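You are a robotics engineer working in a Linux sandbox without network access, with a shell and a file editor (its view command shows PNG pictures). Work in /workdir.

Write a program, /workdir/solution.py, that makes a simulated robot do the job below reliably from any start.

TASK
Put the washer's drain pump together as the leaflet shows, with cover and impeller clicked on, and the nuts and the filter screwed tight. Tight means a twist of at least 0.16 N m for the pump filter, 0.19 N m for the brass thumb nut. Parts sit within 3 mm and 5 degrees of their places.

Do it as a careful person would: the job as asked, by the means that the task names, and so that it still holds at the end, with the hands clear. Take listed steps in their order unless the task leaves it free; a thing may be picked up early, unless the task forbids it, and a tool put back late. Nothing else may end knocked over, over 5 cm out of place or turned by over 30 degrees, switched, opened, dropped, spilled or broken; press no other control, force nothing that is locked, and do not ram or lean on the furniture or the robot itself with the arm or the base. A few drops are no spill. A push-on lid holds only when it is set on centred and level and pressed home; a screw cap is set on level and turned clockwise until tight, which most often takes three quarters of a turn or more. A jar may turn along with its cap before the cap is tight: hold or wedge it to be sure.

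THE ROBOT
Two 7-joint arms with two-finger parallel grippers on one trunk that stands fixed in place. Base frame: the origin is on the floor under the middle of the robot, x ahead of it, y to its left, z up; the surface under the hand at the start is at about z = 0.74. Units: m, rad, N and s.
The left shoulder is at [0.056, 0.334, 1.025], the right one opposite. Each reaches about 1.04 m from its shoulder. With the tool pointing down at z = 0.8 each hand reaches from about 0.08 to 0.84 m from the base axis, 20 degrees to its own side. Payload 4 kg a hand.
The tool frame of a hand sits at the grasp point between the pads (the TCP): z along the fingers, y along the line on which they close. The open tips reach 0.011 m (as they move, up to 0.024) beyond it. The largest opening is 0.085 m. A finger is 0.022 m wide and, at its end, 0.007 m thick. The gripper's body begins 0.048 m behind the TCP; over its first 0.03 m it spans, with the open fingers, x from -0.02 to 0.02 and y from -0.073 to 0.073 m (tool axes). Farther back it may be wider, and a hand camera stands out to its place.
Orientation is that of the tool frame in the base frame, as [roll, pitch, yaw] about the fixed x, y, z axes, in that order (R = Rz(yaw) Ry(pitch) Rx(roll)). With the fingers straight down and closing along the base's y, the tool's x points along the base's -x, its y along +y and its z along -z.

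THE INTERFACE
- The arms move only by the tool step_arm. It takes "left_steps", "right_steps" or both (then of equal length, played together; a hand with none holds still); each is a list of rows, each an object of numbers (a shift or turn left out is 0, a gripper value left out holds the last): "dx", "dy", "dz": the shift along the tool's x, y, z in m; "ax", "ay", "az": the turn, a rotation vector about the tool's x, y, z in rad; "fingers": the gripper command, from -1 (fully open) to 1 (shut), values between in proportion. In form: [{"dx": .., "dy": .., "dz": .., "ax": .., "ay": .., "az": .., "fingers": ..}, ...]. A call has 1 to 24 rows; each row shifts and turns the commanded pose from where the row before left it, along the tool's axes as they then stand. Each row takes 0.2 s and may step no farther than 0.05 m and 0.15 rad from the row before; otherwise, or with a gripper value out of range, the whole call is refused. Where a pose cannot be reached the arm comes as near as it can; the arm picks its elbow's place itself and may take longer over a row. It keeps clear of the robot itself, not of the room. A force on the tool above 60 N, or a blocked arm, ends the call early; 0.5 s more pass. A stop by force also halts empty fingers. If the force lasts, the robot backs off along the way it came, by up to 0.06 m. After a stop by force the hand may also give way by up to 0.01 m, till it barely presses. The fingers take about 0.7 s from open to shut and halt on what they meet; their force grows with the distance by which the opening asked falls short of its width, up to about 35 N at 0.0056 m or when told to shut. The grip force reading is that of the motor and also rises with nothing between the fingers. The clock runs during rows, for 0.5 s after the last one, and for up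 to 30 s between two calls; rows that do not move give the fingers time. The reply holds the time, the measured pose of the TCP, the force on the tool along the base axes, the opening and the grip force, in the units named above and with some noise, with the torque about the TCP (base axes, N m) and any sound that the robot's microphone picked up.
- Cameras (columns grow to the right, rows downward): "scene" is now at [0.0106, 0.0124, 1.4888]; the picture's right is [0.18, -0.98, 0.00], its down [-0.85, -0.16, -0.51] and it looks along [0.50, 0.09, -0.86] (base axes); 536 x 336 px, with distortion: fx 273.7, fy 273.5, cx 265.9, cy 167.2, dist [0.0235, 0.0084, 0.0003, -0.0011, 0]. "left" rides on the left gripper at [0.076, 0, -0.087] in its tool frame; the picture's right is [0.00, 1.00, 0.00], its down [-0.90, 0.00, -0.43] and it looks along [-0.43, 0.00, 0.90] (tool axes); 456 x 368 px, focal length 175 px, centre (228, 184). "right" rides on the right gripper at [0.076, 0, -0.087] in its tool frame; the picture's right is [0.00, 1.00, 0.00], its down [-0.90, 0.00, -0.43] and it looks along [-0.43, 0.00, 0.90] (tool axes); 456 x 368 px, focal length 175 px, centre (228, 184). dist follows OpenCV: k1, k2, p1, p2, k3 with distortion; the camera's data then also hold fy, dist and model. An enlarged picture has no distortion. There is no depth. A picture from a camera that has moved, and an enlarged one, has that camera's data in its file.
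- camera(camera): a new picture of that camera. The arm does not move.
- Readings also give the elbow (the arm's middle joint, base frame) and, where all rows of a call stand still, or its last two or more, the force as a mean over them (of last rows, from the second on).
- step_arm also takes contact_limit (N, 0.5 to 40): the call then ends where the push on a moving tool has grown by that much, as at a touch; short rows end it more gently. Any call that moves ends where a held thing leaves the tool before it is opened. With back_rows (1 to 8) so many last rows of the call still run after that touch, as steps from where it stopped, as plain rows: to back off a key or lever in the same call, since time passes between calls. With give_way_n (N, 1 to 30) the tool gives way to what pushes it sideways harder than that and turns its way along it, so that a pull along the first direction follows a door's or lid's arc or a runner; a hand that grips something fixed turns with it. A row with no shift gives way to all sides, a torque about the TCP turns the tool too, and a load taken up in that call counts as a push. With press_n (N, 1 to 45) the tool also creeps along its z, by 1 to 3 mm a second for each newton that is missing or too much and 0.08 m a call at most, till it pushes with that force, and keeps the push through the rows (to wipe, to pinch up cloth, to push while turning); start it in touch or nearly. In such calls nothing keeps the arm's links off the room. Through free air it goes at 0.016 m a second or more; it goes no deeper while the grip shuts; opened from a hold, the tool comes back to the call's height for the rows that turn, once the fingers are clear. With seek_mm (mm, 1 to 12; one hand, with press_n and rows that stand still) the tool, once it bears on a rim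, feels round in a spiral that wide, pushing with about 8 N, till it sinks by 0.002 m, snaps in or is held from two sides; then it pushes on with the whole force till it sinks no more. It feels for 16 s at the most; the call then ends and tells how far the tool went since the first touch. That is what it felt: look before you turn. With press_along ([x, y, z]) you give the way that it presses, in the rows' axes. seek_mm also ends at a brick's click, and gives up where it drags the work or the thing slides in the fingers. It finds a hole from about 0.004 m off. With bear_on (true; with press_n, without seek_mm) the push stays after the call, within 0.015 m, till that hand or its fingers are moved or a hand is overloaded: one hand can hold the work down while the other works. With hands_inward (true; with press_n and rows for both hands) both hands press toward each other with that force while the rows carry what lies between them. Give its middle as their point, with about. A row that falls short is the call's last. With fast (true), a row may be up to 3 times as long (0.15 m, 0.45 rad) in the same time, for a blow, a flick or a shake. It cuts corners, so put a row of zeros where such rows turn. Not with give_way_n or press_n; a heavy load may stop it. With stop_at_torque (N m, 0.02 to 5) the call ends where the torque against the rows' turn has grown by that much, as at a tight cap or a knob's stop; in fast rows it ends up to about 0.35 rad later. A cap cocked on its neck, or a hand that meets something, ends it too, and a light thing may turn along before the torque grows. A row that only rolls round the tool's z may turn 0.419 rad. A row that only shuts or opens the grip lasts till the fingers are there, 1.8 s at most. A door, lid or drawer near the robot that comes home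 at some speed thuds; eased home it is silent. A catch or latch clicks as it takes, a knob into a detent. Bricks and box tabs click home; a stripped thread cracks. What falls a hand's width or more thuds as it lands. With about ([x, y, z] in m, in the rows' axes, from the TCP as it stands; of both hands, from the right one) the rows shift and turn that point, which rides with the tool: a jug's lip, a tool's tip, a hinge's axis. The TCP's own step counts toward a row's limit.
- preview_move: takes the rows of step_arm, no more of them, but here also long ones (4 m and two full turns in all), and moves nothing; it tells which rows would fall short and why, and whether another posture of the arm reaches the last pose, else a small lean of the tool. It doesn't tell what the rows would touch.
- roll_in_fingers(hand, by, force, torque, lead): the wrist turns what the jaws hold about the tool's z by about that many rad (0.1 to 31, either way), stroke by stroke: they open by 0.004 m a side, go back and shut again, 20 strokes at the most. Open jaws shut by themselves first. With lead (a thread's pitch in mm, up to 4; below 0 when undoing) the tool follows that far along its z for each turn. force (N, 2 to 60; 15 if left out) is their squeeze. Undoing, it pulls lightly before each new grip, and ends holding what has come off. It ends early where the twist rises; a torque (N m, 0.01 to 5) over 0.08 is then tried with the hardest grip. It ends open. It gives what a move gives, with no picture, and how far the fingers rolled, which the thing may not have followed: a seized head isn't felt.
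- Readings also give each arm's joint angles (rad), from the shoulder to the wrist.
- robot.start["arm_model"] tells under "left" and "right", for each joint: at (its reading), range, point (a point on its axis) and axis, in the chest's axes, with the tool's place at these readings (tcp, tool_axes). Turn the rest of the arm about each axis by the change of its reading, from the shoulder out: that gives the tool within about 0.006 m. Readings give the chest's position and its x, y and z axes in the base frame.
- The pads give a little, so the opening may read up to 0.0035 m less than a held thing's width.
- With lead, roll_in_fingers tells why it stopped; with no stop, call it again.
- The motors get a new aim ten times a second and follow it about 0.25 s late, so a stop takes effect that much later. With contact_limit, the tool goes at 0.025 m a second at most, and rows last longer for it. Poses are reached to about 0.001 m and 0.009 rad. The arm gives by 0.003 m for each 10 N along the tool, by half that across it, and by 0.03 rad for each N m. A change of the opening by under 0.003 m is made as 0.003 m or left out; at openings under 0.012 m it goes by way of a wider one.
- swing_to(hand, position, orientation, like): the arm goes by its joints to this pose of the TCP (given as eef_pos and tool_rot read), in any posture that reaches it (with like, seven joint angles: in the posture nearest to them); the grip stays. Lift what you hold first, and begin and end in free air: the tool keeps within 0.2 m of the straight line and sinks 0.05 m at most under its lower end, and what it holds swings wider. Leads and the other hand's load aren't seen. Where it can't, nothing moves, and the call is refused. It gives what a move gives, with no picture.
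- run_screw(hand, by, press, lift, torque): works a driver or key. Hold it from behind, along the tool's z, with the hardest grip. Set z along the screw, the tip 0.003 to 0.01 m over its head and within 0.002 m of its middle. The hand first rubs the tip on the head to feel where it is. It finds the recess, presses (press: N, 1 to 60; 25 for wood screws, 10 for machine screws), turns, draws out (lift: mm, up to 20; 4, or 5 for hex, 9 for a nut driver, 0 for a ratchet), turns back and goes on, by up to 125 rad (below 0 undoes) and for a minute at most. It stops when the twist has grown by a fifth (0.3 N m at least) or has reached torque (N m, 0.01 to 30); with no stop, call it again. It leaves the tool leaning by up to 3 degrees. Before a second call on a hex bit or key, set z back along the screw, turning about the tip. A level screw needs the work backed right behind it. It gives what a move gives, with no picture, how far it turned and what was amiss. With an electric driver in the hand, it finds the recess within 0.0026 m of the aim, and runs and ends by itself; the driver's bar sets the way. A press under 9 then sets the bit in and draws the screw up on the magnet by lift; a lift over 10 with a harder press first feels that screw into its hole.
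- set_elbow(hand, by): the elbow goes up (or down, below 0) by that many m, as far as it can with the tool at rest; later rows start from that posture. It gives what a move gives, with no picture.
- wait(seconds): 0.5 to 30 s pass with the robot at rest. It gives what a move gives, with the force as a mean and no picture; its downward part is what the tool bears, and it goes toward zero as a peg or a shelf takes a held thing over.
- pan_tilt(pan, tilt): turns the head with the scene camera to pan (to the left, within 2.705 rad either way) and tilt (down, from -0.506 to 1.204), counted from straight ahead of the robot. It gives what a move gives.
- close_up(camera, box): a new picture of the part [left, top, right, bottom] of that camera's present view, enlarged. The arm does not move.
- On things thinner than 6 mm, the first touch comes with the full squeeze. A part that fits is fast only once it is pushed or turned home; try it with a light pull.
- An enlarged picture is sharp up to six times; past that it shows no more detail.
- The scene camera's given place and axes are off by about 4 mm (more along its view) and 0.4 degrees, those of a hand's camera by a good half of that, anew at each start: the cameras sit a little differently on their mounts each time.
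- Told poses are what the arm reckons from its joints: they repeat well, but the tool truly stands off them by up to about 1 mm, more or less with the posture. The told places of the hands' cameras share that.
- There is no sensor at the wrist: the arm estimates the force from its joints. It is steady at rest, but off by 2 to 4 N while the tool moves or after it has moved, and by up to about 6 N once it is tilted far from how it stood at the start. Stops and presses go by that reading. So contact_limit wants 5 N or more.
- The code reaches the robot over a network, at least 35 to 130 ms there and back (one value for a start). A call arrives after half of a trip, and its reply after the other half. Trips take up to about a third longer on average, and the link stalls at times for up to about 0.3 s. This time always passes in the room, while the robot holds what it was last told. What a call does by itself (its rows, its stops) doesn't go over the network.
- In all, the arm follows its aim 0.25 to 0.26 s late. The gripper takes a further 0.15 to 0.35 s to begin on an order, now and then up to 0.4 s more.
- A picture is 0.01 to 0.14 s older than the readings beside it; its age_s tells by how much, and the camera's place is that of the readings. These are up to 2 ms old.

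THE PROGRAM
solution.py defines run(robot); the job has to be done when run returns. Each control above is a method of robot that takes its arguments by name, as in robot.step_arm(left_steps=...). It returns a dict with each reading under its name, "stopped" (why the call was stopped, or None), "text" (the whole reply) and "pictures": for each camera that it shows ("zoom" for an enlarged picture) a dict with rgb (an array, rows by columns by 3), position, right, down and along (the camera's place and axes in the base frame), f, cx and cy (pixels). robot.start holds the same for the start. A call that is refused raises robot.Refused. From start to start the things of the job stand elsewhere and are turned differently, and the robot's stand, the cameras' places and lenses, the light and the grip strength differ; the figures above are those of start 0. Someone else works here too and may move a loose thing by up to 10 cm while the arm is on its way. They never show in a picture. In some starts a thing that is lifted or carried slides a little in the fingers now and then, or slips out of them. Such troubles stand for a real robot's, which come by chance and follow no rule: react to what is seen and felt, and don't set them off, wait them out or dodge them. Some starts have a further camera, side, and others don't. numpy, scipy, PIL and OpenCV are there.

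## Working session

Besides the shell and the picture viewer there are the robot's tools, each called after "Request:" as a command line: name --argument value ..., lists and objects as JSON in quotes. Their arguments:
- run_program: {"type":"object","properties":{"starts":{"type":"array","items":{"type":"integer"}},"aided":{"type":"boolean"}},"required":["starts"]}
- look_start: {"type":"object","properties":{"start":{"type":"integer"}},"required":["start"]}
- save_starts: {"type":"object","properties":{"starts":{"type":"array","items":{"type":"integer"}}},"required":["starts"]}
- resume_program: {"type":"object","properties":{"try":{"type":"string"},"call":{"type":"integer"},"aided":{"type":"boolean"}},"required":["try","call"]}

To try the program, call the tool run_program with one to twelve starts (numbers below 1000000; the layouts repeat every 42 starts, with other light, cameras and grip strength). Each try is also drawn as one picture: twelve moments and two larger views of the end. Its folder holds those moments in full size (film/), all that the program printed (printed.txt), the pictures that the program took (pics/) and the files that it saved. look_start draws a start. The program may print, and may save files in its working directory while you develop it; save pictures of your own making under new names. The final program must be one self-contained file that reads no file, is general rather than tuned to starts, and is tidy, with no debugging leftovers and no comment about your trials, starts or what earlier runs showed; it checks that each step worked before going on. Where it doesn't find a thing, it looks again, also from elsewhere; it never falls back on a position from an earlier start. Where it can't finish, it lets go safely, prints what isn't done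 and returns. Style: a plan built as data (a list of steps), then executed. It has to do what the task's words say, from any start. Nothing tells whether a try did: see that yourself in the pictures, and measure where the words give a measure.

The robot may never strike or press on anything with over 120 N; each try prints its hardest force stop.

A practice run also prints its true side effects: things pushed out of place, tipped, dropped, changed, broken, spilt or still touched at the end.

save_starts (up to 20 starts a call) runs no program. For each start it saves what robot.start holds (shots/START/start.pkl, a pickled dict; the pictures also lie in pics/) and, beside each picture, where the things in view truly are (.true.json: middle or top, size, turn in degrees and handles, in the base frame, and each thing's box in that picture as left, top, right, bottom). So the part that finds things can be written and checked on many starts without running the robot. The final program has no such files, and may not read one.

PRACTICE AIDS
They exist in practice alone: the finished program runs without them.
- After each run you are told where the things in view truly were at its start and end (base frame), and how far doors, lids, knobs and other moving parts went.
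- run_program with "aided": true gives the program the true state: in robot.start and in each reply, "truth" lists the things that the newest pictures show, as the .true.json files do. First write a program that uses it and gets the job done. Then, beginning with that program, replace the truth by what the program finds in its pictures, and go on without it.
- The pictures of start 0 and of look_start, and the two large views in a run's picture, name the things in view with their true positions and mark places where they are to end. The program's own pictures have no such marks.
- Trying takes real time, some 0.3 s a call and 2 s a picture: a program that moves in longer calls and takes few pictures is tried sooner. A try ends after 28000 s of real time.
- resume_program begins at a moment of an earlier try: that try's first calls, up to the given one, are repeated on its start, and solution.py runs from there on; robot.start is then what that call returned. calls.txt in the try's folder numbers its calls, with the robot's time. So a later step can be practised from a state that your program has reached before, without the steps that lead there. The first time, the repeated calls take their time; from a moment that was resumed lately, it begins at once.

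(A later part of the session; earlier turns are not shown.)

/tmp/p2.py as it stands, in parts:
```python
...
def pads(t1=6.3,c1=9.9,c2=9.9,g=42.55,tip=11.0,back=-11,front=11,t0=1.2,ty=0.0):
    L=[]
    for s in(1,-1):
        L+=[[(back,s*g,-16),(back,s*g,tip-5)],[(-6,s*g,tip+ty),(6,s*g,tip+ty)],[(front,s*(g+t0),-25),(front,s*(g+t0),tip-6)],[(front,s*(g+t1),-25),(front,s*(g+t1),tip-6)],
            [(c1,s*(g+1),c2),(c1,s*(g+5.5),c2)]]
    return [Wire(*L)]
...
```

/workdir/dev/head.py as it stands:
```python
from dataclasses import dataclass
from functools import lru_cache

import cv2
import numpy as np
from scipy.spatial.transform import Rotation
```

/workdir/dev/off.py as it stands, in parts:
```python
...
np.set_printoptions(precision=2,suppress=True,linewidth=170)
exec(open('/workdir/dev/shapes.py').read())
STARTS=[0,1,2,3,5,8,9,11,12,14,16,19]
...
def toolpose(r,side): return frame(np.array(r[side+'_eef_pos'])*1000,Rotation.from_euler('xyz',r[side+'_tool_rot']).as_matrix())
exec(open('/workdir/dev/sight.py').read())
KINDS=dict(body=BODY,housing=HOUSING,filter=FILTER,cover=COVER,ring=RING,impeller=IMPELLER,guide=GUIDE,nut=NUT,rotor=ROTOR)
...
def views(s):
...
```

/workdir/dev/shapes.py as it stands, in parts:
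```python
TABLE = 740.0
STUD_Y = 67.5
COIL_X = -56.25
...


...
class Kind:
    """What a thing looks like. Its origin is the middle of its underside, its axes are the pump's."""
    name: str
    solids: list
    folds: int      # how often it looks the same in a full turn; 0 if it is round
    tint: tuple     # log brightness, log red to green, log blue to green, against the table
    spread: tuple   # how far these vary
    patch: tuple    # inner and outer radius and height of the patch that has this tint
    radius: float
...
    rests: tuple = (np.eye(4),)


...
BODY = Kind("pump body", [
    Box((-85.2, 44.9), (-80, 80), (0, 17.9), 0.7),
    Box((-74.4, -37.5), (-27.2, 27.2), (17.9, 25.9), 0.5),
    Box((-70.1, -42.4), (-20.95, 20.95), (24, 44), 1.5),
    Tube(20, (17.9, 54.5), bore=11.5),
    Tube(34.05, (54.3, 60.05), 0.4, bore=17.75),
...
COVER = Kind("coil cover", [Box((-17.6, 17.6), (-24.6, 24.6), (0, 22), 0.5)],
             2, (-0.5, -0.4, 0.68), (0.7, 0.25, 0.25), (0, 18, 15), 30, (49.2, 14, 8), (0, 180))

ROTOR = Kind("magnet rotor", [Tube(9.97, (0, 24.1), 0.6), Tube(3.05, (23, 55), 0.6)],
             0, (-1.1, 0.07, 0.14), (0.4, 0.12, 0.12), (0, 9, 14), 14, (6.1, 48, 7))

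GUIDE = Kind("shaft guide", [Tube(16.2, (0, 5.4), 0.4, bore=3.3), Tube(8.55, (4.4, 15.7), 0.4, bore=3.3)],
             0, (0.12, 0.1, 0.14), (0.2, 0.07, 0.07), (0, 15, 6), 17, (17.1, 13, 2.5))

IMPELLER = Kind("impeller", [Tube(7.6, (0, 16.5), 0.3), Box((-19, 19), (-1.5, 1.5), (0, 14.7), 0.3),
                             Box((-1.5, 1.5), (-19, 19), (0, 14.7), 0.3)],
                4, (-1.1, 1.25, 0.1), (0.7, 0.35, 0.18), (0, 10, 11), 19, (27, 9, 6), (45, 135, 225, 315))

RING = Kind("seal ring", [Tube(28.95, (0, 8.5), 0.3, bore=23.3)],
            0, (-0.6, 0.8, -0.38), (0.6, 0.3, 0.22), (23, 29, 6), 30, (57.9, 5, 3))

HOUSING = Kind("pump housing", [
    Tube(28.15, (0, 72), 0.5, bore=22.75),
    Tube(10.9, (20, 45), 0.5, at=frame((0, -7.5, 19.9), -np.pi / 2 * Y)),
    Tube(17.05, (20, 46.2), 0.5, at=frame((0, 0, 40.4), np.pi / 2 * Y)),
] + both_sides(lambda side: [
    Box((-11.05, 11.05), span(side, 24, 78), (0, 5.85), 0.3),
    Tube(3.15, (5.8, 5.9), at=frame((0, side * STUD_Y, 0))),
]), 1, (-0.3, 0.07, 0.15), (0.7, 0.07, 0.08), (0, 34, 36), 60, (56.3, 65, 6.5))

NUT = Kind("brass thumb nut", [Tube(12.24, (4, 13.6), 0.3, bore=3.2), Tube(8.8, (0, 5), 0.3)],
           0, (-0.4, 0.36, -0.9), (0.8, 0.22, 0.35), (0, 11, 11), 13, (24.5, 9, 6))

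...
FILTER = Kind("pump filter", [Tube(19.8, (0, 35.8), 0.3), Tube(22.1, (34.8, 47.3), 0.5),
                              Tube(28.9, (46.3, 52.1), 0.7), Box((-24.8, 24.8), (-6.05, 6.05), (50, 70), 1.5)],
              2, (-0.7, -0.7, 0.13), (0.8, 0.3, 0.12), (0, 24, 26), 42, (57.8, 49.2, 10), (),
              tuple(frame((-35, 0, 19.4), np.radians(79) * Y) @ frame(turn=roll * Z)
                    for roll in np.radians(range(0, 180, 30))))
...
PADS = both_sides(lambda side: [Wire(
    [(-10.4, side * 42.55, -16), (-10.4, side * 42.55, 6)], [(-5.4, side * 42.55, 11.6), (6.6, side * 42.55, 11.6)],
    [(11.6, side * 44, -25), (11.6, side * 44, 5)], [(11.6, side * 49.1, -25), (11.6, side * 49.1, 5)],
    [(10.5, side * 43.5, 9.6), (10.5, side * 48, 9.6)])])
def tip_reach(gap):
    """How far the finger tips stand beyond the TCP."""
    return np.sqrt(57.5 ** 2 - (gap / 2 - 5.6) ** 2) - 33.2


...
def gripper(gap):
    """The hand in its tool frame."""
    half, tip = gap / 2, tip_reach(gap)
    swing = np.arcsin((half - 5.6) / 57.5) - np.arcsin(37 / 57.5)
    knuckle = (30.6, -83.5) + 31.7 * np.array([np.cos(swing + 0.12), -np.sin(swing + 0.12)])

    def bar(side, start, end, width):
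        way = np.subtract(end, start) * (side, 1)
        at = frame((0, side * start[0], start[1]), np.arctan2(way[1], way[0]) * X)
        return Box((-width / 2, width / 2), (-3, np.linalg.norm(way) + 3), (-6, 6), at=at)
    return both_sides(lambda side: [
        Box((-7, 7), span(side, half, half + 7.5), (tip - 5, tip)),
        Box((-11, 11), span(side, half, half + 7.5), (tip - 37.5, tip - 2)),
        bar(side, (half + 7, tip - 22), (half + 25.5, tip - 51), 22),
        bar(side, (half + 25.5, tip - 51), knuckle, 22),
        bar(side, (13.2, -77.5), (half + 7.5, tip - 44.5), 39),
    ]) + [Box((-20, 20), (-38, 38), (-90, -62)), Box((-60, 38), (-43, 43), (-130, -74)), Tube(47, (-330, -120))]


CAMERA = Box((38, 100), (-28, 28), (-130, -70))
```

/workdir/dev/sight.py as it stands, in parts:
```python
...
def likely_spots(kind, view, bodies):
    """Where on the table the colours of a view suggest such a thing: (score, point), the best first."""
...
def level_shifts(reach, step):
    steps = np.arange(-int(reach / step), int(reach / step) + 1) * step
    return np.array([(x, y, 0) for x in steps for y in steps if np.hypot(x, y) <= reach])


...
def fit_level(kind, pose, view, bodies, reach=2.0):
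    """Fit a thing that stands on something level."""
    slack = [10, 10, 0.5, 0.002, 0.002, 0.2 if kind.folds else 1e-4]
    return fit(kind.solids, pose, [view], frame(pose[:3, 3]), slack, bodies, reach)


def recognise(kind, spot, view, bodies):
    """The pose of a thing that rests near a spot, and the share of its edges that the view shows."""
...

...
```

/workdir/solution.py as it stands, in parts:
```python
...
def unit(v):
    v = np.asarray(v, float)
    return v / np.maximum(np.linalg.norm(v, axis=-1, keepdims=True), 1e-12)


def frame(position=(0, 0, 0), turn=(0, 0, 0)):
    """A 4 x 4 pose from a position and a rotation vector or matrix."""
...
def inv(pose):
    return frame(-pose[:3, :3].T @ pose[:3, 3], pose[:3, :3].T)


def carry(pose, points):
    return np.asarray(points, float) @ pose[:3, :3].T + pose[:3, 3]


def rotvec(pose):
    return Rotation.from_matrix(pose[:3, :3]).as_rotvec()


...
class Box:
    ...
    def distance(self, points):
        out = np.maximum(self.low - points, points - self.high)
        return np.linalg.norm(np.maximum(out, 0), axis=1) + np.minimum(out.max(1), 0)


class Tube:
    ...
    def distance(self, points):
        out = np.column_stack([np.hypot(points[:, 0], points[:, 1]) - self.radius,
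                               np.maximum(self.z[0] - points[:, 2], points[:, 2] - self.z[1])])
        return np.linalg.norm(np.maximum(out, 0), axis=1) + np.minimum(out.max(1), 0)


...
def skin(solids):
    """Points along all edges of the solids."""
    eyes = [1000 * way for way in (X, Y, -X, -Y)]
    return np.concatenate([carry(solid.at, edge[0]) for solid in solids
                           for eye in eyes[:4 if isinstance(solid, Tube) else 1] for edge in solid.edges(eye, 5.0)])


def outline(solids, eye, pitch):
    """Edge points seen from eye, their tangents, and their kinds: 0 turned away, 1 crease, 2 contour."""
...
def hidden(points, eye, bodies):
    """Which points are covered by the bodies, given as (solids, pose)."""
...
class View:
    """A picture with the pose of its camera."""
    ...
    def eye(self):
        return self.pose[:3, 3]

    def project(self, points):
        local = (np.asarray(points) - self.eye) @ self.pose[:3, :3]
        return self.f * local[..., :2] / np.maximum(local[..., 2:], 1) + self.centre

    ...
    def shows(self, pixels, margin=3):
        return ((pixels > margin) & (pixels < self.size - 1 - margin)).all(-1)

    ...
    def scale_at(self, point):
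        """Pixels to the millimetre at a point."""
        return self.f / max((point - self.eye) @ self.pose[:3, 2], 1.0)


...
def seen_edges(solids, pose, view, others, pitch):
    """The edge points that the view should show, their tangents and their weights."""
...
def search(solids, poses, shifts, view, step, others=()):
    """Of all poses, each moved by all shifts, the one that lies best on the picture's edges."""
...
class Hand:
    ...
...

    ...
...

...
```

```bash
cd /workdir
cat > dev/hand.py <<'E'
class Trouble(Exception):
    """A move or a check went wrong."""


def wrap(angle, period=2 * np.pi):
    return (angle + period / 2) % period - period / 2


def attitude(heading, lean=(0, 0, 0)):
    """The tool pointing down with its camera toward heading, then leant by a rotation vector."""
    return frame(turn=lean) @ frame(turn=heading * Z) @ frame(turn=np.pi * X)


def raised(pose, height):
    return frame(height * Z) @ pose


def rows_through(poses):
    """The rows of step_arm that lead from the first pose through the others."""
    changes = [inv(before) @ after for before, after in zip(poses, poses[1:])]
    return [dict(zip(("dx", "dy", "dz", "ax", "ay", "az"), map(float, [*change[:3, 3] / 1000, *rotvec(change)])))
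            for change in changes]


class Hand:
    """One arm with its gripper and its camera."""

    def __init__(self, robot, side):
        self.robot, self.side = robot, side
        start = robot.start
        self.read(start)
        self.shoulder = 1000 * np.add(start["chest position"], start["arm_model"][side]["point"][1])
        first = View(start["pictures"][side])
        self.mount, self.correction = inv(self.pose) @ first.told, np.eye(4)
        self.f, self.size = first.f, first.size

    def read(self, reply):
        position, angles, force, torque, gap = (np.array(reply[f"{self.side}_{name}"]) for name in (
            "eef_pos", "tool_rot", "contact_force", "torque", "finger_gap"))
        self.pose = frame(1000 * position, Rotation.from_euler("xyz", angles).as_matrix())
        self.force, self.torque, self.gap = force, torque, 1000 * float(gap)
        return reply

    def step(self, rows, **options):
        """Play rows. Returns the reply of the last call, which tells why it stopped, if it did."""
        for first in range(0, len(rows), 24):
            try:
                reply = self.read(self.robot.step_arm(**{self.side + "_steps": rows[first:first + 24]}, **options))
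            except self.robot.Refused as refusal:
                raise Trouble(f"a move was refused: {refusal}")
            if reply["stopped"]:
                break
        return reply

    def angles(self, pose):
        """The heading and lean of a pose, and the way from the shoulder to the wrist."""
        axis = np.cross(-Z, pose[:3, 2])
        lean = unit(axis) * np.arctan2(np.linalg.norm(axis), -pose[2, 2])
        camera = (frame(turn=-lean) @ pose)[:3, 0]
        arm = carry(pose, -WRIST * Z) - self.shoulder
        outward = np.arctan2(arm[1], arm[0])
        return outward + wrap(np.arctan2(camera[1], camera[0]) - outward), lean, arm

    def strain(self, pose):
        """How near a pose is to the limits of the arm's length and the wrist's roll: 1 at the limit."""
        heading, _, arm = self.angles(pose)
        length = np.linalg.norm(arm)
        return max(abs(heading - np.arctan2(arm[1], arm[0])) / MOST_ROLL, 1 + (length - LONGEST) / 150,
                   1 + (SHORTEST - length) / 150)

    def path(self, start, end, stride=45.0, turn=0.14):
        """Poses along a straight line, rolling the way that keeps the wrist within its range."""
        (heading, lean, _), (last_heading, last_lean, _) = self.angles(start), self.angles(end)
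        way = end[:3, 3] - start[:3, 3]
        angle = abs(last_heading - heading) + np.linalg.norm(last_lean - lean)
        count = int(max(np.linalg.norm(way) / stride, angle / turn)) + 1
        return [frame(start[:3, 3] + share * way) @ attitude(heading + share * (last_heading - heading),
                                                             lean + share * (last_lean - lean))
                for share in np.arange(1, count + 1) / count]

    def can_pass(self, *stops):
        """Whether the arm can follow straight lines through the poses."""
        poses = [self.pose]
        for stop in stops:
            poses += self.path(poses[-1], stop, 400, 1.2)
        try:
            return "every row is in reach" in self.robot.preview_move(**{self.side + "_steps": rows_through(poses)})["text"]
        except self.robot.Refused:
            return False

    def go(self, *stops, stride=45.0):
        poses = [self.pose]
        for stop in stops:
            poses += self.path(poses[-1], stop, stride)
        stopped = self.step(rows_through(poses))["stopped"]
        if stopped:
            raise Trouble(f"the {self.side} hand was stopped: {stopped}")

    def settle(self, goal):
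        """Go to a pose and work off what the joints miss it by."""
        self.go(goal, stride=15)
        for _ in range(4):
            miss = goal[:3, 3] - self.pose[:3, 3]
            if np.hypot(*miss[:2]) < 0.35 and abs(miss[2]) < 0.7:
                break
            self.go(frame(0.7 * miss) @ self.pose)

    def feel(self, goal, force, stride=4.0):
        """Go toward a pose until something pushes back. Returns how far above the pose the tool ends."""
        self.step(rows_through([self.pose] + self.path(self.pose, goal, stride)), contact_limit=force)
        return self.pose[2, 3] - goal[2, 3]

    def open(self, gap):
        self.step([{"fingers": float(np.clip(1 - 2 * gap / WIDEST, -1, 1))}])

    def look(self, points=None):
        """A picture, enlarged to show just the points if any are given."""
        if points is None:
            picture = self.robot.camera(camera=self.side)["pictures"][self.side]
        else:
            local = carry(inv(self.pose @ self.mount @ self.correction), points)
            pixels = np.clip(self.f * local[:, :2] / np.maximum(local[:, 2:], 1) + self.size / 2, 0, self.size)
            low, high = pixels.min(0), pixels.max(0)
            half = self.size / 2 * np.clip(((high - low + 8) / self.size).max(), 1 / 6, 1)
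            middle = np.clip((low + high) / 2, half, self.size - half)
            box = [int(round(edge)) for edge in (*(middle - half), *(middle + half))]
            picture = self.robot.close_up(camera=self.side, box=box)["pictures"]["zoom"]
        return View(picture, self.correction, [(gripper(round(self.gap)), self.pose)])

    def calibrate(self):
        """Find where the camera really sits from how it sees the open pads."""
        view = self.look(carry(self.pose, [(x, y, z) for x in (-14, 16) for y in (-53, 53) for z in (-20, 16)]))
        view.covers = ()
        shifts = np.concatenate([level_shifts(8, 0.7) + depth * Z for depth in np.arange(-9, 10, 1.5)])
        pose = search(PADS, [self.pose], shifts @ view.pose[:3, :3].T, view, 0.8)
        pose, share = fit(PADS, pose, [view], view.pose, [3, 3, 4, 0.001, 0.001, 0.004], reach=1.0)
        if share > 0.8:
            self.correction = inv(view.told) @ self.pose @ inv(pose) @ view.pose
        return share > 0.8
E
python - <<'E'
s=open('/workdir/dev/shapes.py').read()
s=s.replace('''COIL_X = -56.25
''','''COIL_X = -56.25
WIDEST = 85.0                       # the opening of the fingers
WRIST = 310.0                       # from the TCP back to the wrist
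SHORTEST, LONGEST = 300.0, 722.0    # from the shoulder to the wrist
MOST_ROLL = np.radians(135)         # of the hand, either way from pointing its camera outward
''')
s=s.replace('''def gripper(gap):''','''@lru_cache(maxsize=None)
def gripper(gap):''')
s=s.replace('''    rests: tuple = (np.eye(4),)
''','''    grip: tuple = ()    # width, height of the middle of the hold, and how far the tips reach past that
    holds: tuple = ()   # the turns about z at which the fingers may close, if not at any
    rests: tuple = (np.eye(4),)
''')
s=s.replace("(0, 18, 15), 30)","(0, 18, 15), 30, (49.2, 14, 8), (0, 180))")
s=s.replace("(0, 9, 14), 14)","(0, 9, 14), 14, (6.1, 48, 7))")
s=s.replace("(0, 15, 6), 17)","(0, 15, 6), 17, (17.1, 13, 2.5))")
s=s.replace("(0, 10, 11), 19)","(0, 10, 11), 19, (27, 9, 6), (45, 135, 225, 315))")
s=s.replace("(23, 29, 6), 30)","(23, 29, 6), 30, (57.9, 5, 3))")
s=s.replace("(0, 34, 36), 60)","(0, 34, 36), 60, (56.3, 65, 6.5))")
s=s.replace("(0, 11, 11), 13)","(0, 11, 11), 13, (24.5, 9, 6))")
s=s.replace("""(0, 24, 26), 42,
""","""(0, 24, 26), 42, (57.8, 49.2, 10), (),
""")
open('/workdir/dev/shapes.py','w').write(s)
E
cat > dev/bench.py <<'E'
# Where the hands look from, as x and y for the left hand; the right one mirrors them.
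LOOKOUTS = [(600, 220), (420, 200), (560, 400), (560, 60), (680, 280), (330, 320)]
LOOKOUT_HEIGHT = 960.0
PARK = (380, 430, 1000)


@dataclass(eq=False)
class Thing:
    kind: Kind
    pose: np.ndarray = None
    seated: bool = False

    def points(self, pose=None):
        return carry(self.pose if pose is None else pose, skin(tuple(self.kind.solids)))


def around(spot, radius, height):
    return spot + np.array([(x, y, z) for x in (-radius, radius) for y in (-radius, radius) for z in (0, height)])


class Bench:
    """The two hands and what is known of the things before them."""

    def __init__(self, robot, kinds):
        self.robot = robot
        self.hands = [Hand(robot, side) for side in ("left", "right")]
        self.body = Thing(BODY, seated=True)
        self.things = [self.body] + [Thing(kind) for kind in kinds]

    def known(self, *but):
        return [thing for thing in self.things if thing.pose is not None and thing not in but]

    def bodies(self, *but):
        return [(thing.kind.solids, thing.pose) for thing in self.known(*but)]

    def room(self, pose, gap, *but):
        """How far a hand at this pose stays from the table and the things, up to 15 mm."""
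        points = carry(pose, skin((*gripper(round(gap)), CAMERA)))
        least = min(15.0, 5 * (points[:, 2].min() - TABLE))
        for thing in self.known(*but):
            own = thing.points()
            near = points[((points > own.min(0) - 15) & (points < own.max(0) + 15)).all(1)]
            for solid in thing.kind.solids if len(near) else ():
                least = min(least, solid.distance(carry(inv(thing.pose @ solid.at), near)).min())
        # The leaflet leans somewhere behind the pump, so the hand keeps from reaching past its work.
        line = max(self.body.pose[0, 3] + 140, pose[0, 3] + 40)
        return min(least, (line + 0.3 * (points[:, 2] - TABLE) - points[:, 0]).min())

    def above(self, pose, load=None, grip=None):
        """The pose, raised until the hand and its load clear everything."""
        top = max([thing.points()[:, 2].max() for thing in self.known(load)] + [TABLE + 90])
        lowest = carry(pose, skin(tuple(gripper(20))))[:, 2].min()
        if load and grip is not None:
            lowest = min(lowest, load.points(pose @ inv(grip))[:, 2].min())
        return raised(pose, max(0.0, top + 12 - lowest))

    def route(self, start, end, load=None, grip=None):
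        return [self.above(start, load, grip), self.above(end, load, grip), end]

    def travel(self, hand, goal, load=None, grip=None):
        """Go up, across and down, once the other hand is out of the way."""
        for other in self.hands:
            if other is not hand:
                self.park(other)
        hand.go(*self.route(hand.pose, goal, load, grip))

    def station(self, hand, x, y, z):
        return frame((x, np.sign(hand.shoulder[1]) * y, z)) @ attitude(0)

    def park(self, hand):
        goal = self.station(hand, *PARK)
        if np.linalg.norm(goal[:3, 3] - hand.pose[:3, 3]) > 20:
            hand.go(*self.route(hand.pose, goal))

    def wake(self, hand):
        """Swing an arm into the posture that it works in."""
        goal = self.station(hand, 400, 300, 1000)
        angles = Rotation.from_matrix(goal[:3, :3]).as_euler("xyz")
        hand.read(self.robot.swing_to(hand=hand.side, position=list(goal[:3, 3] / 1000), orientation=list(angles),
                                      like=[0, 0.4, 0, 1.6, 0, 1.2, 0]))

    def spot(self, hand):
        """Find what is missing in the hand's present view."""
        overview = hand.look()
        for thing in sorted(self.things, key=lambda thing: -thing.kind.radius):
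            if thing.pose is not None:
                continue
            kind = thing.kind
            for score, spot in likely_spots(kind, overview, self.bodies()):
                if score < 0.2:
                    break
                view = hand.look(around(spot, 1.3 * kind.radius + 12, 2 * kind.patch[2]))
                pose, share = recognise(kind, spot, view, self.bodies())
                if share > 0.7 and in_sight(kind, pose, view, self.bodies()) > 0.75:
                    thing.pose = pose
                    break

    def survey(self):
        """Look from one place after another until everything is found."""
        for x, y in LOOKOUTS:
            for hand in self.hands:
                if len(self.known()) == len(self.things):
                    return
                self.travel(hand, self.station(hand, x, y, LOOKOUT_HEIGHT))
                hand.open(WIDEST)
                if not hand.calibrated:
                    hand.calibrate()
                self.spot(hand)
E
python - <<'E'
s=open('/workdir/dev/hand.py').read()
s=s.replace("self.f, self.size = first.f, first.size","self.f, self.size, self.calibrated = first.f, first.size, False")
s=s.replace('''        if share > 0.8:
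            self.correction = inv(view.told) @ self.pose @ inv(pose) @ view.pose
        return share > 0.8''','''        if share > 0.8:
            self.correction, self.calibrated = inv(view.told) @ self.pose @ inv(pose) @ view.pose, True''')
open('/workdir/dev/hand.py','w').write(s)
s=open('/workdir/dev/sight.py').read()
s+='''

def in_sight(kind, pose, view, bodies):
    """The share of a thing's outline that is neither covered nor outside the picture."""
    points, _, kinds = outline(kind.solids, carry(inv(pose), view.eye), 3.0)
    points = carry(pose, points[kinds > 0])
    points = points[~hidden(points, view.eye, [(kind.solids, pose)])]
    return np.mean(view.shows(view.project(points)) & ~hidden(points, view.eye, [*view.covers, *bodies]))
'''
open('/workdir/dev/sight.py','w').write(s)
E
cat > dev/job.py <<'E'
@dataclass(frozen=True)
class Step:
    kind: Kind
    seat: tuple         # in the frame of the pump body
    entry: float        # how far above its seat the part begins to engage
    fasten: str = ""


PLAN = [
    Step(COVER, (COIL_X, 0, 26), 18, "click"),
    Step(ROTOR, (0, 0, 29), 35),
    Step(GUIDE, (0, 0, 54.5), 30),
    Step(IMPELLER, (0, 0, 71), 13, "click"),
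    Step(RING, (0, 0, 60), 28),
    Step(HOUSING, (0, 0, 69), 21),
    Step(NUT, (0, STUD_Y, 75), 15, "screw"),
    Step(NUT, (0, -STUD_Y, 75), 15, "screw"),
    Step(FILTER, (0, 0, 94.6), 46, "screw"),
]
PLAY = 14.0     # how much wider than a part the fingers open to take it


def yaw(pose):
    return np.arctan2(pose[1, 0], pose[0, 0])


def tilt(pose):
    return np.arccos(np.clip(abs(pose[2, 2]), 0, 1))


def grasps(part):
    """Tool poses that hold a part, with the fingers closing along a level line."""
    width, height, past = part.kind.grip
    if tilt(part.pose) > 0.5:
        headings = np.arctan2(part.pose[1, 2], part.pose[0, 2]) + np.radians([0, 180])
    else:
        headings = yaw(part.pose) + np.radians(part.kind.holds or range(0, 360, 15))
    for lean in np.radians([0, 12, -12, 24, -24, 36, -36]):
        for heading in headings:
            yield (frame(carry(part.pose, height * Z)) @ attitude(heading)
                   @ frame(turn=lean * Y) @ frame((past - 5 * abs(lean) - tip_reach(width)) * Z))


def ease(bench, hand, part, pose, gap, grip):
    """How easy a tool pose is for a hand, the higher the better; None if it won't do."""
    strain = max(hand.strain(pose), hand.strain(bench.above(pose, part, grip)))
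    if strain > 1:
        return None
    room = bench.room(pose, gap, part)
    return None if room < 0.5 else min(room, 8) / 4 - 2 * strain ** 3 - 2 * tilt(pose)


def choose(bench, part, goals, play, leaning):
    """The easiest way to bring a part to one of the goals: the hand, its grip and the goal."""
    width, ways = part.kind.grip[0], []
    for hand in bench.hands:
        for pose in grasps(part):
            grip = inv(part.pose) @ pose
            if not leaning and tilt(grip) > 0.05:
                continue
            taking = ease(bench, hand, part, pose, width + PLAY, grip)
            for goal in goals if taking is not None else ():
                placing = ease(bench, hand, part, goal @ grip, width + play, grip)
                if placing is not None:
                    ways.append((taking + placing, hand, grip, goal))
    for _, hand, grip, goal in sorted(ways, key=lambda way: -way[0])[:8]:
        pick = part.pose @ grip
        if hand.can_pass(*bench.route(hand.pose, pick), *bench.route(pick, goal @ grip, part, grip)):
            return hand, grip, goal
    return None


def take(bench, hand, part, grip):
    width = part.kind.grip[0]
    top = part.points()[:, 2].max()
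    pick = part.pose @ grip
    height = top + 12 - carry(pick, tip_reach(width) * Z)[2]
    hand.open(WIDEST)
    bench.travel(hand, raised(pick, height))
    view = hand.look(around(part.pose[:3, 3], part.kind.radius + 10, top - TABLE))
    pose = search(part.kind.solids, [part.pose], level_shifts(8, 1.0), view, 1.0, bench.bodies(part))
    pose, share = fit_level(part.kind, pose, view, bench.bodies(part))
    if share < 0.6:
        part.pose = None
        raise Trouble(f"the {part.kind.name} is not where it was")
    part.pose = pose
    pick = pose @ grip
    hand.open(width + PLAY)
    hand.settle(raised(pick, height))
    if hand.feel(pick, 8) > 2:
        raise Trouble(f"the fingers met something beside the {part.kind.name}")
    hand.settle(pick)
    hand.open(width - 2.5 if part.kind is RING else 0)
    return inv(part.pose) @ hand.pose


def aim(bench, hand, part, step, grip):
    """Look at the pump and the held part; returns the grip and the seat as they are seen."""
    body = bench.body
    held = (part.kind.solids, hand.pose @ inv(grip))
    view = hand.look(carry(body.pose, [(x, y, z) for x in (-40, 36) for y in (-78, 78) for z in (45, 80)]))
    body.pose, _ = fit(BODY.solids, body.pose, [view], body.pose, [5, 5, 1, 0.003, 0.003, 0.02],
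                       bench.bodies(body, part) + [held], 1.5)
    view = hand.look(part.points(held[1]))
    pivot = hand.pose @ frame((tip_reach(hand.gap) - part.kind.grip[2]) * Z)
    pose, share = fit(part.kind.solids, held[1], [view], pivot, [3, 0.7, 1.5, 0.01, 0.05, 0.03], bench.bodies(part), 2.0)
    part.pose = pose
    seat = body.pose @ frame(step.seat)
    turn = yaw(inv(seat) @ pose)
    if part.kind.folds and part.kind not in (IMPELLER, FILTER):
        turn -= wrap(turn, 2 * np.pi / part.kind.folds)
    return inv(pose) @ hand.pose, seat @ frame(turn=turn * Z)


def seats(bench, step):
    folds = 24 if step.kind in (IMPELLER, FILTER) else step.kind.folds or 24
    return [bench.body.pose @ frame(step.seat, 2 * np.pi * index / folds * Z) for index in range(folds)]


def relay(bench, part):
    """Put a part down where the hands reach it well."""
    spots = [(x, y) for x in range(380, 521, 35) for y in range(-120, 241, 30)]
    others = np.concatenate([thing.points()[::4, :2] for thing in bench.known(part)])

    def merit(spot):
        free = np.linalg.norm(others - spot, axis=1).min() - part.kind.radius
        return min(free, 50) - 0.1 * np.linalg.norm(np.subtract(spot, (470, 0.5 * bench.body.pose[1, 3])))
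    spot = (*max(spots, key=merit), TABLE)
    middle = frame((*-carry(part.pose, part.kind.patch[2] * Z)[:2], -TABLE)) @ part.pose
    goals = [frame(spot, angle * Z) @ middle for angle in np.radians(range(0, 360, 30))]
    way = choose(bench, part, goals, PLAY, True)
    if way is None:
        raise Trouble(f"no hand reaches the {part.kind.name}")
    hand, grip, goal = way
    grip = take(bench, hand, part, grip)
    bench.travel(hand, raised(goal, 8) @ grip, part, grip)
    hand.feel(raised(goal, -1) @ grip, 6)
    part.pose = goal
    hand.open(part.kind.grip[0] + PLAY)
    hand.go(bench.above(hand.pose))


def bring(bench, part, step):
    """Take a part and hold it just above its seat."""
    for _ in range(3):
        way = choose(bench, part, seats(bench, step), 8, part.kind is FILTER)
        if way:
            break
        relay(bench, part)
    hand, grip, seat = way
    grip = take(bench, hand, part, grip)
    bench.travel(hand, raised(seat, step.entry + 6) @ grip, part, grip)
    for _ in range(3):
        grip, seat = aim(bench, hand, part, step, grip)
        goal = raised(seat, step.entry + 4) @ grip
        miss = np.linalg.norm((raised(seat, step.entry + 4) - part.pose)[:2, 3])
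        hand.settle(goal)
        if miss < 1.5:
            break
    return hand, grip, seat
E
cat > dev/debug.py <<'E'


# ---------------------------------------------------------------- dev only
import pickle, time, base64, sys
np.set_printoptions(precision=1, suppress=True, linewidth=200)
_N = {'calls': 0, 'pic': 0, 't': 0.0}
def _extra(r):
    keys = ('t:', 'left_', 'right_', 'chest', 'head pan')
    return ' | '.join(l for l in r['text'].split('\n') if l and not l.startswith(keys))
class _Robot:
    def __init__(s, robot): s._r = robot; s.start = robot.start; s.Refused = robot.Refused; s.log = open('log.txt', 'w')
    def __getattr__(s, name):
        def call(**k):
            _N['calls'] += 1
            o = {a: b for a, b in k.items() if not a.endswith('_steps')}
            try: r = getattr(s._r, name)(**k)
            except s.Refused as e:
                L(f"#{_N['calls']} {name} REFUSED {e}"); raise
            side = k.get('hand') or ('left' if 'left_steps' in k else 'right' if 'right_steps' in k else None)
            if r.get('t') is not None: _N['t'] = r['t']
            if r.get('truth'): _N['truth'] = r['truth']
            if side and name != 'preview_move':
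                rows = k.get(side + '_steps', [])
                p = np.array(r[side + '_eef_pos']) * 1000 - (0, 0, 740)
                R = Rotation.from_euler('xyz', r[side + '_tool_rot']).as_matrix()
                L(f"#{_N['calls']} t{r['t']:.0f} {name[:5]} {side[0]} n{len(rows)} {o or ''} p{p} h{np.degrees(np.arctan2(R[1,0],R[0,0])):.0f} f{np.array(r[side+'_contact_force'])} tz{r[side+'_torque'][2]:.3f} g{r[side+'_finger_gap']*1000:.1f}/{r[side+'_gripper_force']:.0f} {_extra(r)[:260]}")
            elif name == 'preview_move' and 'every row' not in r['text']: L(f"#{_N['calls']} preview {r['text'][:200]}")
            return r
        return call
_LOG = []
def L(*a):
    if not _LOG: _LOG.append(open('log.txt', 'w'))
    print(*a, file=_LOG[0], flush=True)
def P(*a): L('>>', *a); print(*a)
_fit = fit
def fit(solids, pose, views, pivot, slack, others=(), reach=2.0):
    now, share = _fit(solids, pose, views, pivot, slack, others, reach)
    name = next((k.name.split()[-1] for k in (BODY, COVER, ROTOR, GUIDE, IMPELLER, RING, HOUSING, NUT, FILTER) if k.solids is solids), 'other')
    v = views[0]; _N['pic'] += 1
    d = inv(pivot) @ now @ inv(pose) @ pivot
    L(f"   fit{_N['pic']} {name} share {share:.2f} at {now[:3,3]-(0,0,740)} rot {np.degrees(rotvec(now))} moved {d[:3,3]} {np.degrees(rotvec(d))}")
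    im = cv2.resize(v.rgb.astype(np.uint8), None, fx=1.5, fy=1.5, interpolation=cv2.INTER_CUBIC)
    pts, _, w = seen_edges(solids, now, v, others, max(0.8, 5 / v.scale_at(now[:3, 3])))
    for (a, b), k in zip((v.project(pts) + 0.5) * 1.5 - 0.5, w):
        cv2.circle(im, (int(round(a)), int(round(b))), 1, (255, 0, 255) if k == 1 else (0, 120, 255), -1)
    cv2.imwrite(f"fit{_N['pic']:03d}_{name}.jpg", im[..., ::-1])
    return now, share
def dump(bench, tag):
    d = dict(things=[(t.pose, t.seated) for t in bench.things],
             hands=[{k: v for k, v in vars(h).items() if k != 'robot'} for h in bench.hands])
    open(f"state_{tag}.txt", 'w').write(base64.b64encode(pickle.dumps(d)).decode())
    L(f"STATE {tag} after call {_N['calls']}")
def restore(robot, text):
    d = pickle.loads(base64.b64decode(text))
    bench = Bench.__new__(Bench); bench.robot = robot
    bench.body = Thing(BODY, seated=True); bench.things = [bench.body] + [Thing(s.kind) for s in PLAN]
    for t, (p, s) in zip(bench.things, d['things']): t.pose, t.seated = p, s
    bench.hands = []
    for h in d['hands']:
        H = Hand.__new__(Hand); vars(H).update(h); H.robot = robot; bench.hands.append(H)
    return bench
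E
cat > dev/build.sh <<'E'
#!/bin/bash
# build.sh [extra dev files...]  (none: the final program)
cd /workdir/dev
{ cat head.py; for m in vis shapes sight hand bench job; do cat $m.py; printf '\n\n'; done; for f in "$@"; do cat $f; printf '\n\n'; done; } | cat -s | python3 -c "
import sys,re
s=sys.stdin.read().rstrip()+'\n'
s=re.sub(r'\n\n(?=(?:@|def |class ))',r'\n\n\n',s)
print(s,end='')" > ../solution.py
python3 -m py_compile ../solution.py && wc -l ../solution.py
E
chmod +x dev/build.sh
cat > dev/x1.py <<'E'
def run(robot):
    robot = _Robot(robot)
    bench = Bench(robot, [s.kind for s in PLAN])
    for hand in bench.hands: bench.wake(hand)
    bench.survey()
    P('found', [(t.kind.name.split()[-1], None if t.pose is None else t.pose[:2, 3].round().tolist()) for t in bench.things], _N['t'])
    dump(bench, 'survey')
    for i, (step, part) in enumerate(zip(PLAN[:6], bench.things[1:])):
        hand, grip, seat = bring(bench, part, step)
        dump(bench, f'hover{i}')
        left = hand.feel(raised(seat, -4) @ grip, 10, 3) - 4
        P(part.kind.name, 'left', round(left, 1), hand.force)
        if step.fasten:
            r = hand.step([{}] * 10, press_n=25); P(' press', round(hand.pose[2, 3] - (seat @ grip)[2, 3], 1), _extra(r))
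        hand.open(part.kind.grip[0] + 8)
        part.pose, part.seated = seat, True
        hand.go(raised(hand.pose, 25)); hand.open(WIDEST)
        view = hand.look(part.points())
        pose, share = fit(part.kind.solids, seat, [view], seat, [1, 1, 5, .03, .03, .1], bench.bodies(part))
        P(' seen', (inv(bench.body.pose) @ pose)[:3, 3], round(share, 2))
        dump(bench, f'done{i}')
    bench.park(hand)
E
dev/build.sh debug.py x1.py
```

```text
985 ../solution.py
```

Request:
run_program --starts '[0]' --aided true

```text
start 0: the program crashed; ended at 142 s after 109 calls; force stops 0; side effects: none; picture: runs/009_start0/film.png
truly, at the start (base frame, m): magnet rotor middle [0.456, 0.262, 0.767], turned -42.0 degrees; shaft guide middle [0.395, 0.022, 0.748], turned 156.0 degrees; seal ring middle [0.727, 0.061, 0.744], turned 28.0 degrees; pump housing middle [0.661, -0.126, 0.776], turned -109.0 degrees; coil cover middle [0.415, -0.09, 0.751], turned -98.0 degrees; impeller middle [0.526, 0.276, 0.748], turned -65.0 degrees; pump filter middle [0.34, -0.18, 0.766], turned -39.0 degrees; brass thumb nut middle [0.537, 0.154, 0.747], turned -53.0 degrees; brass thumb nut middle [0.445, 0.081, 0.747], turned -172.0 degrees
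truly, at the end (base frame, m): magnet rotor middle [0.544, 0.229, 0.75], turned -93.0 degrees; shaft guide middle [0.395, 0.022, 0.748], turned 156.0 degrees; seal ring middle [0.727, 0.061, 0.744], turned 28.0 degrees; pump housing middle [0.661, -0.126, 0.776], turned -109.0 degrees; coil cover middle [0.544, 0.02, 0.778], turned -91.0 degrees; impeller middle [0.522, 0.325, 0.748], turned 1.0 degrees; pump filter middle [0.34, -0.18, 0.766], turned -39.0 degrees; brass thumb nut middle [0.537, 0.154, 0.747], turned -53.0 degrees; brass thumb nut middle [0.445, 0.081, 0.747], turned -172.0 degrees; drain pump leaflet middle [0.894, -0.051, 0.873], turned -92.0 degrees
found [('body', [601.0, 20.0]), ('cover', [415.0, -91.0]), ('rotor', [458.0, 262.0]), ('guide', [395.0, 24.0]), ('impeller', [527.0, 276.0]), ('ring', [728.0, 60.0]), ('housing', [660.0, -124.0]), ('nut', [535.0, 157.0]), ('nut', [443.0, 84.0]), ('filter', [368.0, -163.0])] 96.2
coil cover left 16.5 [-0.3  0.3  0.8]
 press 13.2 left joints allow a turn about the tool's z of: [4.363, -3.142]
 seen [-56.6   0.4  26.8] 0.94
Traceback (most recent call last):
  File "solution.py", line 972, in run
    hand, grip, seat = bring(bench, part, step)
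                       ~~~~~^^^^^^^^^^^^^^^^^^^
  File "solution.py", line 893, in bring
    bench.travel(hand, raised(seat, step.entry + 6) @ grip, part, grip)
    ~~~~~~~~~~~~^^^^^^^^^^^^^^^^^^^^^^^^^^^^^^^^^^^^^^^^^^^^^^^^^^^^^^^
  File "solution.py", line 697, in travel
    hand.go(*self.route(hand.pose, goal, load, grip))
    ~~~~~~~^^^^^^^^^^^^^^^^^^^^^^^^^^^^^^^^^^^^^^^^^^
  File "solution.py", line 590, in go
    raise Trouble(f"the {self.side} hand was stopped: {stopped}")
<run_path>.Trouble: the left hand was stopped: stopped in row 8 (left hand): the held thing left the tool; the commanded pose is now the measured one
```

```bash
cd /workdir && cut -c1-230 runs/009_start0/log.txt | sed -n '28,200p'; tail -5 runs/009_start0/calls.txt | cut -c1-200
```

```text
   fit17 rotor share 0.89 at [457.7 261.7  -0.5] rot [ 0.1 -0.1  0. ] moved [-0.3  1.2 -0.5] [ 0.1 -0.1  0. ]
#32 t47 step_ l n8  p[379.7 431.1 259.6] h0 f[-0.2  0.1  1.4] tz-0.210 g85.1/0 left joints allow a turn about the tool's z of: [2.793, -3.316]
#33 t49 step_ r n8  p[ 421.3 -200.2  219. ] h-0 f[-0.8  0.9  0.3] tz0.100 g85.1/0 right joints allow a turn about the tool's z of: [2.793, -4.712]
#34 t50 step_ r n1  p[ 421.2 -200.5  219.2] h-0 f[-0.6  1.1  0.2] tz0.090 g85.1/0 right joints allow a turn about the tool's z of: [2.793, -4.712]
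   fit18 guide share 0.70 at [393.6  24.   -0.7] rot [ 0.  0. -0.] moved [-0.4  0.4 -0.7] [ 0.  0. -0.]
#37 t53 step_ r n8  p[ 379.2 -430.1  260.5] h-0 f[-0.4  0.8  0.4] tz0.000 g85.1/0 right joints allow a turn about the tool's z of: [3.316, -2.793]
#38 t55 step_ l n7  p[560.  398.3 219.7] h-0 f[-0.7  0.4  0.7] tz-0.060 g85.1/0 left joints allow a turn about the tool's z of: [3.665, -4.014]
#39 t55 step_ l n1  p[559.9 398.4 219.8] h-0 f[-0.8  0.4  0.5] tz-0.060 g85.1/0 left joints allow a turn about the tool's z of: [3.665, -4.014]
#41 t58 step_ l n7  p[379.6 430.6 260.3] h-0 f[1.5 0.  0.7] tz-0.060 g85.1/0 left joints allow a turn about the tool's z of: [2.793, -3.316]
#42 t60 step_ r n7  p[ 561.  -399.   219.1] h0 f[-1.4 -0.7 -0.1] tz0.080 g85.1/0 right joints allow a turn about the tool's z of: [4.014, -3.665]
#43 t60 step_ r n1  p[ 560.3 -399.   219.3] h0 f[-1.6 -0.4 -0.4] tz0.060 g85.1/0 right joints allow a turn about the tool's z of: [4.014, -3.665]
#45 t62 step_ r n7  p[ 379.5 -429.9  260.4] h0 f[ 0.1  0.4 -0.8] tz0.030 g85.1/0 right joints allow a turn about the tool's z of: [3.316, -2.793]
#46 t66 step_ l n12  p[562.1  60.2 218.8] h0 f[-0.3  0.4  0.5] tz0.020 g85.1/0 left joints allow a turn about the tool's z of: [4.189, -2.967]
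#47 t66 step_ l n1  p[562.   60.6 219. ] h0 f[-0.2  0.2  0.6] tz0.020 g85.1/0 left joints allow a turn about the tool's z of: [4.189, -2.967]
#49 t70 step_ l n12  p[380.1 430.2 259.9] h0 f[-0.4 -0.5  0.1] tz-0.070 g85.1/0 left joints allow a turn about the tool's z of: [2.793, -3.316]
#50 t73 step_ r n12  p[561.5 -60.6 219.5] h-0 f[-1.5  0.9  0.2] tz-0.030 g85.1/0 right joints allow a turn about the tool's z of: [2.967, -4.189]
#51 t74 step_ r n1  p[561.5 -61.1 219.7] h-0 f[-1.4  0.8 -0.1] tz-0.100 g85.1/0 right joints allow a turn about the tool's z of: [2.967, -4.189]
#53 t77 step_ r n12  p[ 380.5 -430.3  259.8] h0 f[-0.6 -0.3  0.5] tz-0.010 g85.1/0 right joints allow a turn about the tool's z of: [3.316, -2.793]
#54 t80 step_ l n10  p[679.6 279.1 219.7] h-0 f[-2.1  0.   0.6] tz-0.060 g85.1/0 left joints allow a turn about the tool's z of: [3.491, -3.142]
#55 t80 step_ l n1  p[679.6 279.  219.7] h0 f[-2.2  0.2  0.7] tz-0.060 g85.1/0 left joints allow a turn about the tool's z of: [3.491, -3.142]
   fit19 guide share 0.17 at [820.  136.2   0. ] rot [-0.  0.  0.] moved [ 0.4 -0.2  0. ] [-0.  0.  0.]
#58 t83 step_ l n10  p[380.8 431.2 259.5] h-0 f[0.9 0.8 0.1] tz-0.040 g85.1/0 left joints allow a turn about the tool's z of: [2.793, -3.316]
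#59 t86 step_ r n10  p[ 680.7 -280.1  220.7] h0 f[-0.6 -0.4  0.7] tz0.030 g85.1/0 right joints allow a turn about the tool's z of: [3.316, -3.491]
#60 t87 step_ r n1  p[ 680.4 -280.6  221. ] h0 f[-0.7 -0.5  0.8] tz0.040 g85.1/0 right joints allow a turn about the tool's z of: [3.316, -3.491]
#62 t90 step_ r n10  p[ 378.7 -428.3  259.2] h-0 f[-0.9  0.2  0. ] tz-0.080 g85.1/0 right joints allow a turn about the tool's z of: [3.316, -2.793]
#63 t91 step_ l n5  p[330.  320.1 220.4] h-0 f[0.2 1.1 0.8] tz-0.250 g85.1/0 left joints allow a turn about the tool's z of: [3.142, -2.967]
#64 t92 step_ l n1  p[330.3 320.5 220.4] h-0 f[0.1 1.3 0.8] tz-0.240 g85.1/0 left joints allow a turn about the tool's z of: [3.142, -2.967]
#66 t94 step_ l n5  p[379.6 430.3 260.1] h0 f[-0.5 -1.  -0.1] tz-0.140 g85.1/0 left joints allow a turn about the tool's z of: [2.793, -3.316]
#67 t95 step_ r n5  p[ 330.5 -320.2  220.1] h-0 f[ 0.2 -0.7 -0.2] tz0.090 g85.1/0 right joints allow a turn about the tool's z of: [2.967, -3.142]
#68 t96 step_ r n1  p[ 330.7 -320.1  220.2] h-0 f[ 0.3 -0.9 -0.7] tz0.100 g85.1/0 right joints allow a turn about the tool's z of: [2.967, -3.142]
   fit20 guide share 0.76 at [394.6  24.4  -0.7] rot [0. 0. 0.] moved [-1.   2.  -0.7] [0. 0. 0.]
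>> found [('body', [601.0, 20.0]), ('cover', [415.0, -91.0]), ('rotor', [458.0, 262.0]), ('guide', [395.0, 24.0]), ('impeller', [527.0, 276.0]), ('ring', [728.0, 60.0]), ('housing', [660.0, -124.0]), ('nut', [535.0, 157.0]), ('nut
STATE survey after call 70
#72 t97 step_ l n1  p[379.5 429.9 260.1] h0 f[-0.4 -1.1  0. ] tz-0.130 g85.1/0 left joints allow a turn about the tool's z of: [2.793, -3.316]
#73 t99 step_ r n5  p[ 380.  -430.1  260.2] h-0 f[-0.6  1.   0.9] tz0.030 g85.1/0 right joints allow a turn about the tool's z of: [3.316, -2.793]
#74 t103 step_ l n15  p[416.1 -91.4  51.6] h-9 f[-0.3  0.7  1.6] tz-0.160 g85.1/0 left joints allow a turn about the tool's z of: [4.538, -2.967]
   fit21 cover share 0.94 at [414.  -90.7  -2.7] rot [ -0.1  -0.3 171.5] moved [0.2 0.2 0.1] [-0.  -0.   0.5]
#76 t104 step_ l n1  p[416.3 -90.8  50.6] h-9 f[-0.4  0.2  1.7] tz-0.110 g63.3/0 left joints allow a turn about the tool's z of: [4.538, -2.967]
#77 t105 step_ l n1  p[414.4 -90.9  52.8] h-8 f[-0.6  0.2  0.5] tz-0.100 g63.3/0 left joints allow a turn about the tool's z of: [4.538, -2.967]
#78 t106 step_ l n1  p[414.  -91.   52.6] h-9 f[-0.6 -0.2  0.7] tz-0.110 g63.3/0 left joints allow a turn about the tool's z of: [4.538, -2.967]
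#79 t108 step_ l n8 {'contact_limit': 8} p[413.6 -89.9  23.8] h-9 f[-0.3  0.9  1.5] tz-0.040 g63.3/0 left joints allow a turn about the tool's z of: [4.538, -2.967]
#80 t109 step_ l n1  p[413.8 -91.5  25.1] h-9 f[-0.2  1.   1.1] tz-0.090 g63.3/0 left joints allow a turn about the tool's z of: [4.538, -2.967]
#81 t110 step_ l n1  p[415.  -90.1  24. ] h-9 f[-0.1  0.5  1.8] tz-0.090 g63.3/0 left joints allow a turn about the tool's z of: [4.538, -2.967]
#82 t110 step_ l n1  p[413.8 -91.5  23.8] h-9 f[0.2 1.  1.5] tz-0.100 g63.3/0 left joints allow a turn about the tool's z of: [4.538, -2.967]
#83 t111 step_ l n1  p[413.9 -90.3  25. ] h-9 f[0.5 0.4 0.9] tz-0.080 g63.3/0 left joints allow a turn about the tool's z of: [4.538, -2.967]
#84 t112 step_ l n1  p[413.8 -90.4  24.9] h-9 f[0.5 0.4 0.9] tz-0.080 g63.3/0 left joints allow a turn about the tool's z of: [4.538, -2.967]
#85 t114 step_ l n1  p[414.3 -91.1  24.9] h-9 f[0.2 1.5 3.5] tz-0.130 g48.6/34 left joints allow a turn about the tool's z of: [4.538, -2.967]
#86 t116 step_ l n9  p[544.3  20.   75.4] h-0 f[ 0.4 -0.2  1.4] tz-0.100 g48.6/35 left joints allow a turn about the tool's z of: [4.363, -3.142]
   fit22 body share 0.82 at [600.3  19.1  -1.8] rot [ 0.1 -0.1 -0.2] moved [-0.3 -0.5 -0.3] [-0. -0. -0.]
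   fit23 cover share 0.90 at [543.2  19.9  47.8] rot [  4.4  -0.4 179.8] moved [0.  0.5 0.1] [-0.1 -2.7  0.1]
#89 t117 step_ l n1  p[543.4  19.2  73.3] h-0 f[-0.5  0.4  0.4] tz-0.070 g48.6/34 left joints allow a turn about the tool's z of: [4.363, -3.142]
STATE hover0 after call 89
#90 t119 step_ l n9 {'contact_limit': 10} p[543.5  18.9  68.2] h-0 f[-0.3  0.3  0.8] tz0.000 g48.6/35 left joints allow a turn about the tool's z of: [4.363, -3.142] | stopped in row 5 (left hand): the force on the tool changed by
>> coil cover left 16.5 [-0.3  0.3  0.8]
#91 t121 step_ l n10 {'press_n': 25} p[545.1  18.7  64.9] h-0 f[-5.6  5.7 23.6] tz0.000 g48.6/35 left joints allow a turn about the tool's z of: [4.363, -3.142]
>>  press 13.2 left joints allow a turn about the tool's z of: [4.363, -3.142]
#92 t123 step_ l n1  p[545.   18.8  64.7] h-0 f[0.8 0.2 0.6] tz-0.010 g58.1/0 left joints allow a turn about the tool's z of: [4.363, -3.142]
#93 t124 step_ l n1  p[544.5  19.5  75.4] h-0 f[ 0.1 -0.2 -0.2] tz-0.070 g58.1/0 left joints allow a turn about the tool's z of: [4.363, -3.142]
#94 t125 step_ l n1  p[544.6  19.4  75.4] h-0 f[ 0.1 -0.1  0.1] tz-0.070 g84.7/0 left joints allow a turn about the tool's z of: [4.363, -3.142]
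   fit24 cover share 0.94 at [543.6  19.6  24.8] rot [ -0.1  -0.1 179.1] moved [ 0.4 -0.4  0.8] [ 0.  -0.1 -0.7]
>>  seen [-56.6   0.4  26.8] 0.94
STATE done0 after call 95
#97 t127 step_ l n1  p[544.6  19.4  75.4] h-0 f[ 0.2 -0.1  0. ] tz-0.070 g84.7/0 left joints allow a turn about the tool's z of: [4.363, -3.142]
#98 t129 step_ l n9  p[457.1 261.3  90.1] h-30 f[-0.6  0.7  1.8] tz-0.010 g84.7/0 left joints allow a turn about the tool's z of: [3.84, -4.538]
   fit25 rotor share 0.92 at [456.5 262.4  -1.3] rot [ 0.1 -0.  -0. ] moved [-1.2  0.6 -0.8] [0. 0. 0.]
#100 t131 step_ l n1  p[457.1 261.6  90.1] h-30 f[-0.6  0.8  1.8] tz-0.010 g19.9/0 left joints allow a turn about the tool's z of: [3.84, -4.538]
#101 t132 step_ l n1  p[457.3 261.8  89.1] h-30 f[-0.8  0.4  1.6] tz0.040 g19.9/0 left joints allow a turn about the tool's z of: [3.84, -4.538]
#102 t133 step_ l n1  p[456.9 262.7  88.9] h-30 f[-0.5  0.4  1.4] tz0.050 g19.9/0 left joints allow a turn about the tool's z of: [3.84, -4.538]
#103 t134 step_ l n1  p[455.8 262.4  90.3] h-30 f[-0.2  0.4  1. ] tz0.000 g19.9/0 left joints allow a turn about the tool's z of: [3.84, -4.538]
#104 t134 step_ l n1  p[457.1 261.6  89. ] h-30 f[-0.4  0.2  1.5] tz0.020 g19.9/0 left joints allow a turn about the tool's z of: [3.84, -4.538]
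#105 t135 step_ l n1  p[457.  262.7  89.3] h-30 f[-0.3  0.2  1.4] tz0.020 g19.9/0 left joints allow a turn about the tool's z of: [3.84, -4.538]
#106 t137 step_ l n7 {'contact_limit': 8} p[456.3 261.9  64.3] h-30 f[0.  2.2 1.7] tz0.020 g19.9/0 left joints allow a turn about the tool's z of: [3.84, -4.538]
#107 t138 step_ l n1  p[456.4 262.   64.3] h-30 f[0.2 2.3 1.1] tz-0.040 g19.9/0 left joints allow a turn about the tool's z of: [3.84, -4.538]
#108 t139 step_ l n1  p[456.4 262.2  63.9] h-30 f[0.6 1.8 1.3] tz0.000 g5.9/33 left joints allow a turn about the tool's z of: [3.84, -4.538]
#109 t142 step_ l n12  p[543.1 114.4 166. ] h6 f[-0.7  0.8 -0.1] tz0.070 g0.0/26 left joints allow a turn about the tool's z of: [4.363, -3.316] | heard: thud | stopped in row 8 (left hand): the held thing left the tool; the comma
105 135.2 s step_arm
106 137.2 s step_arm
107 138.0 s step_arm
108 139.4 s step_arm
109 141.6 s step_arm
```

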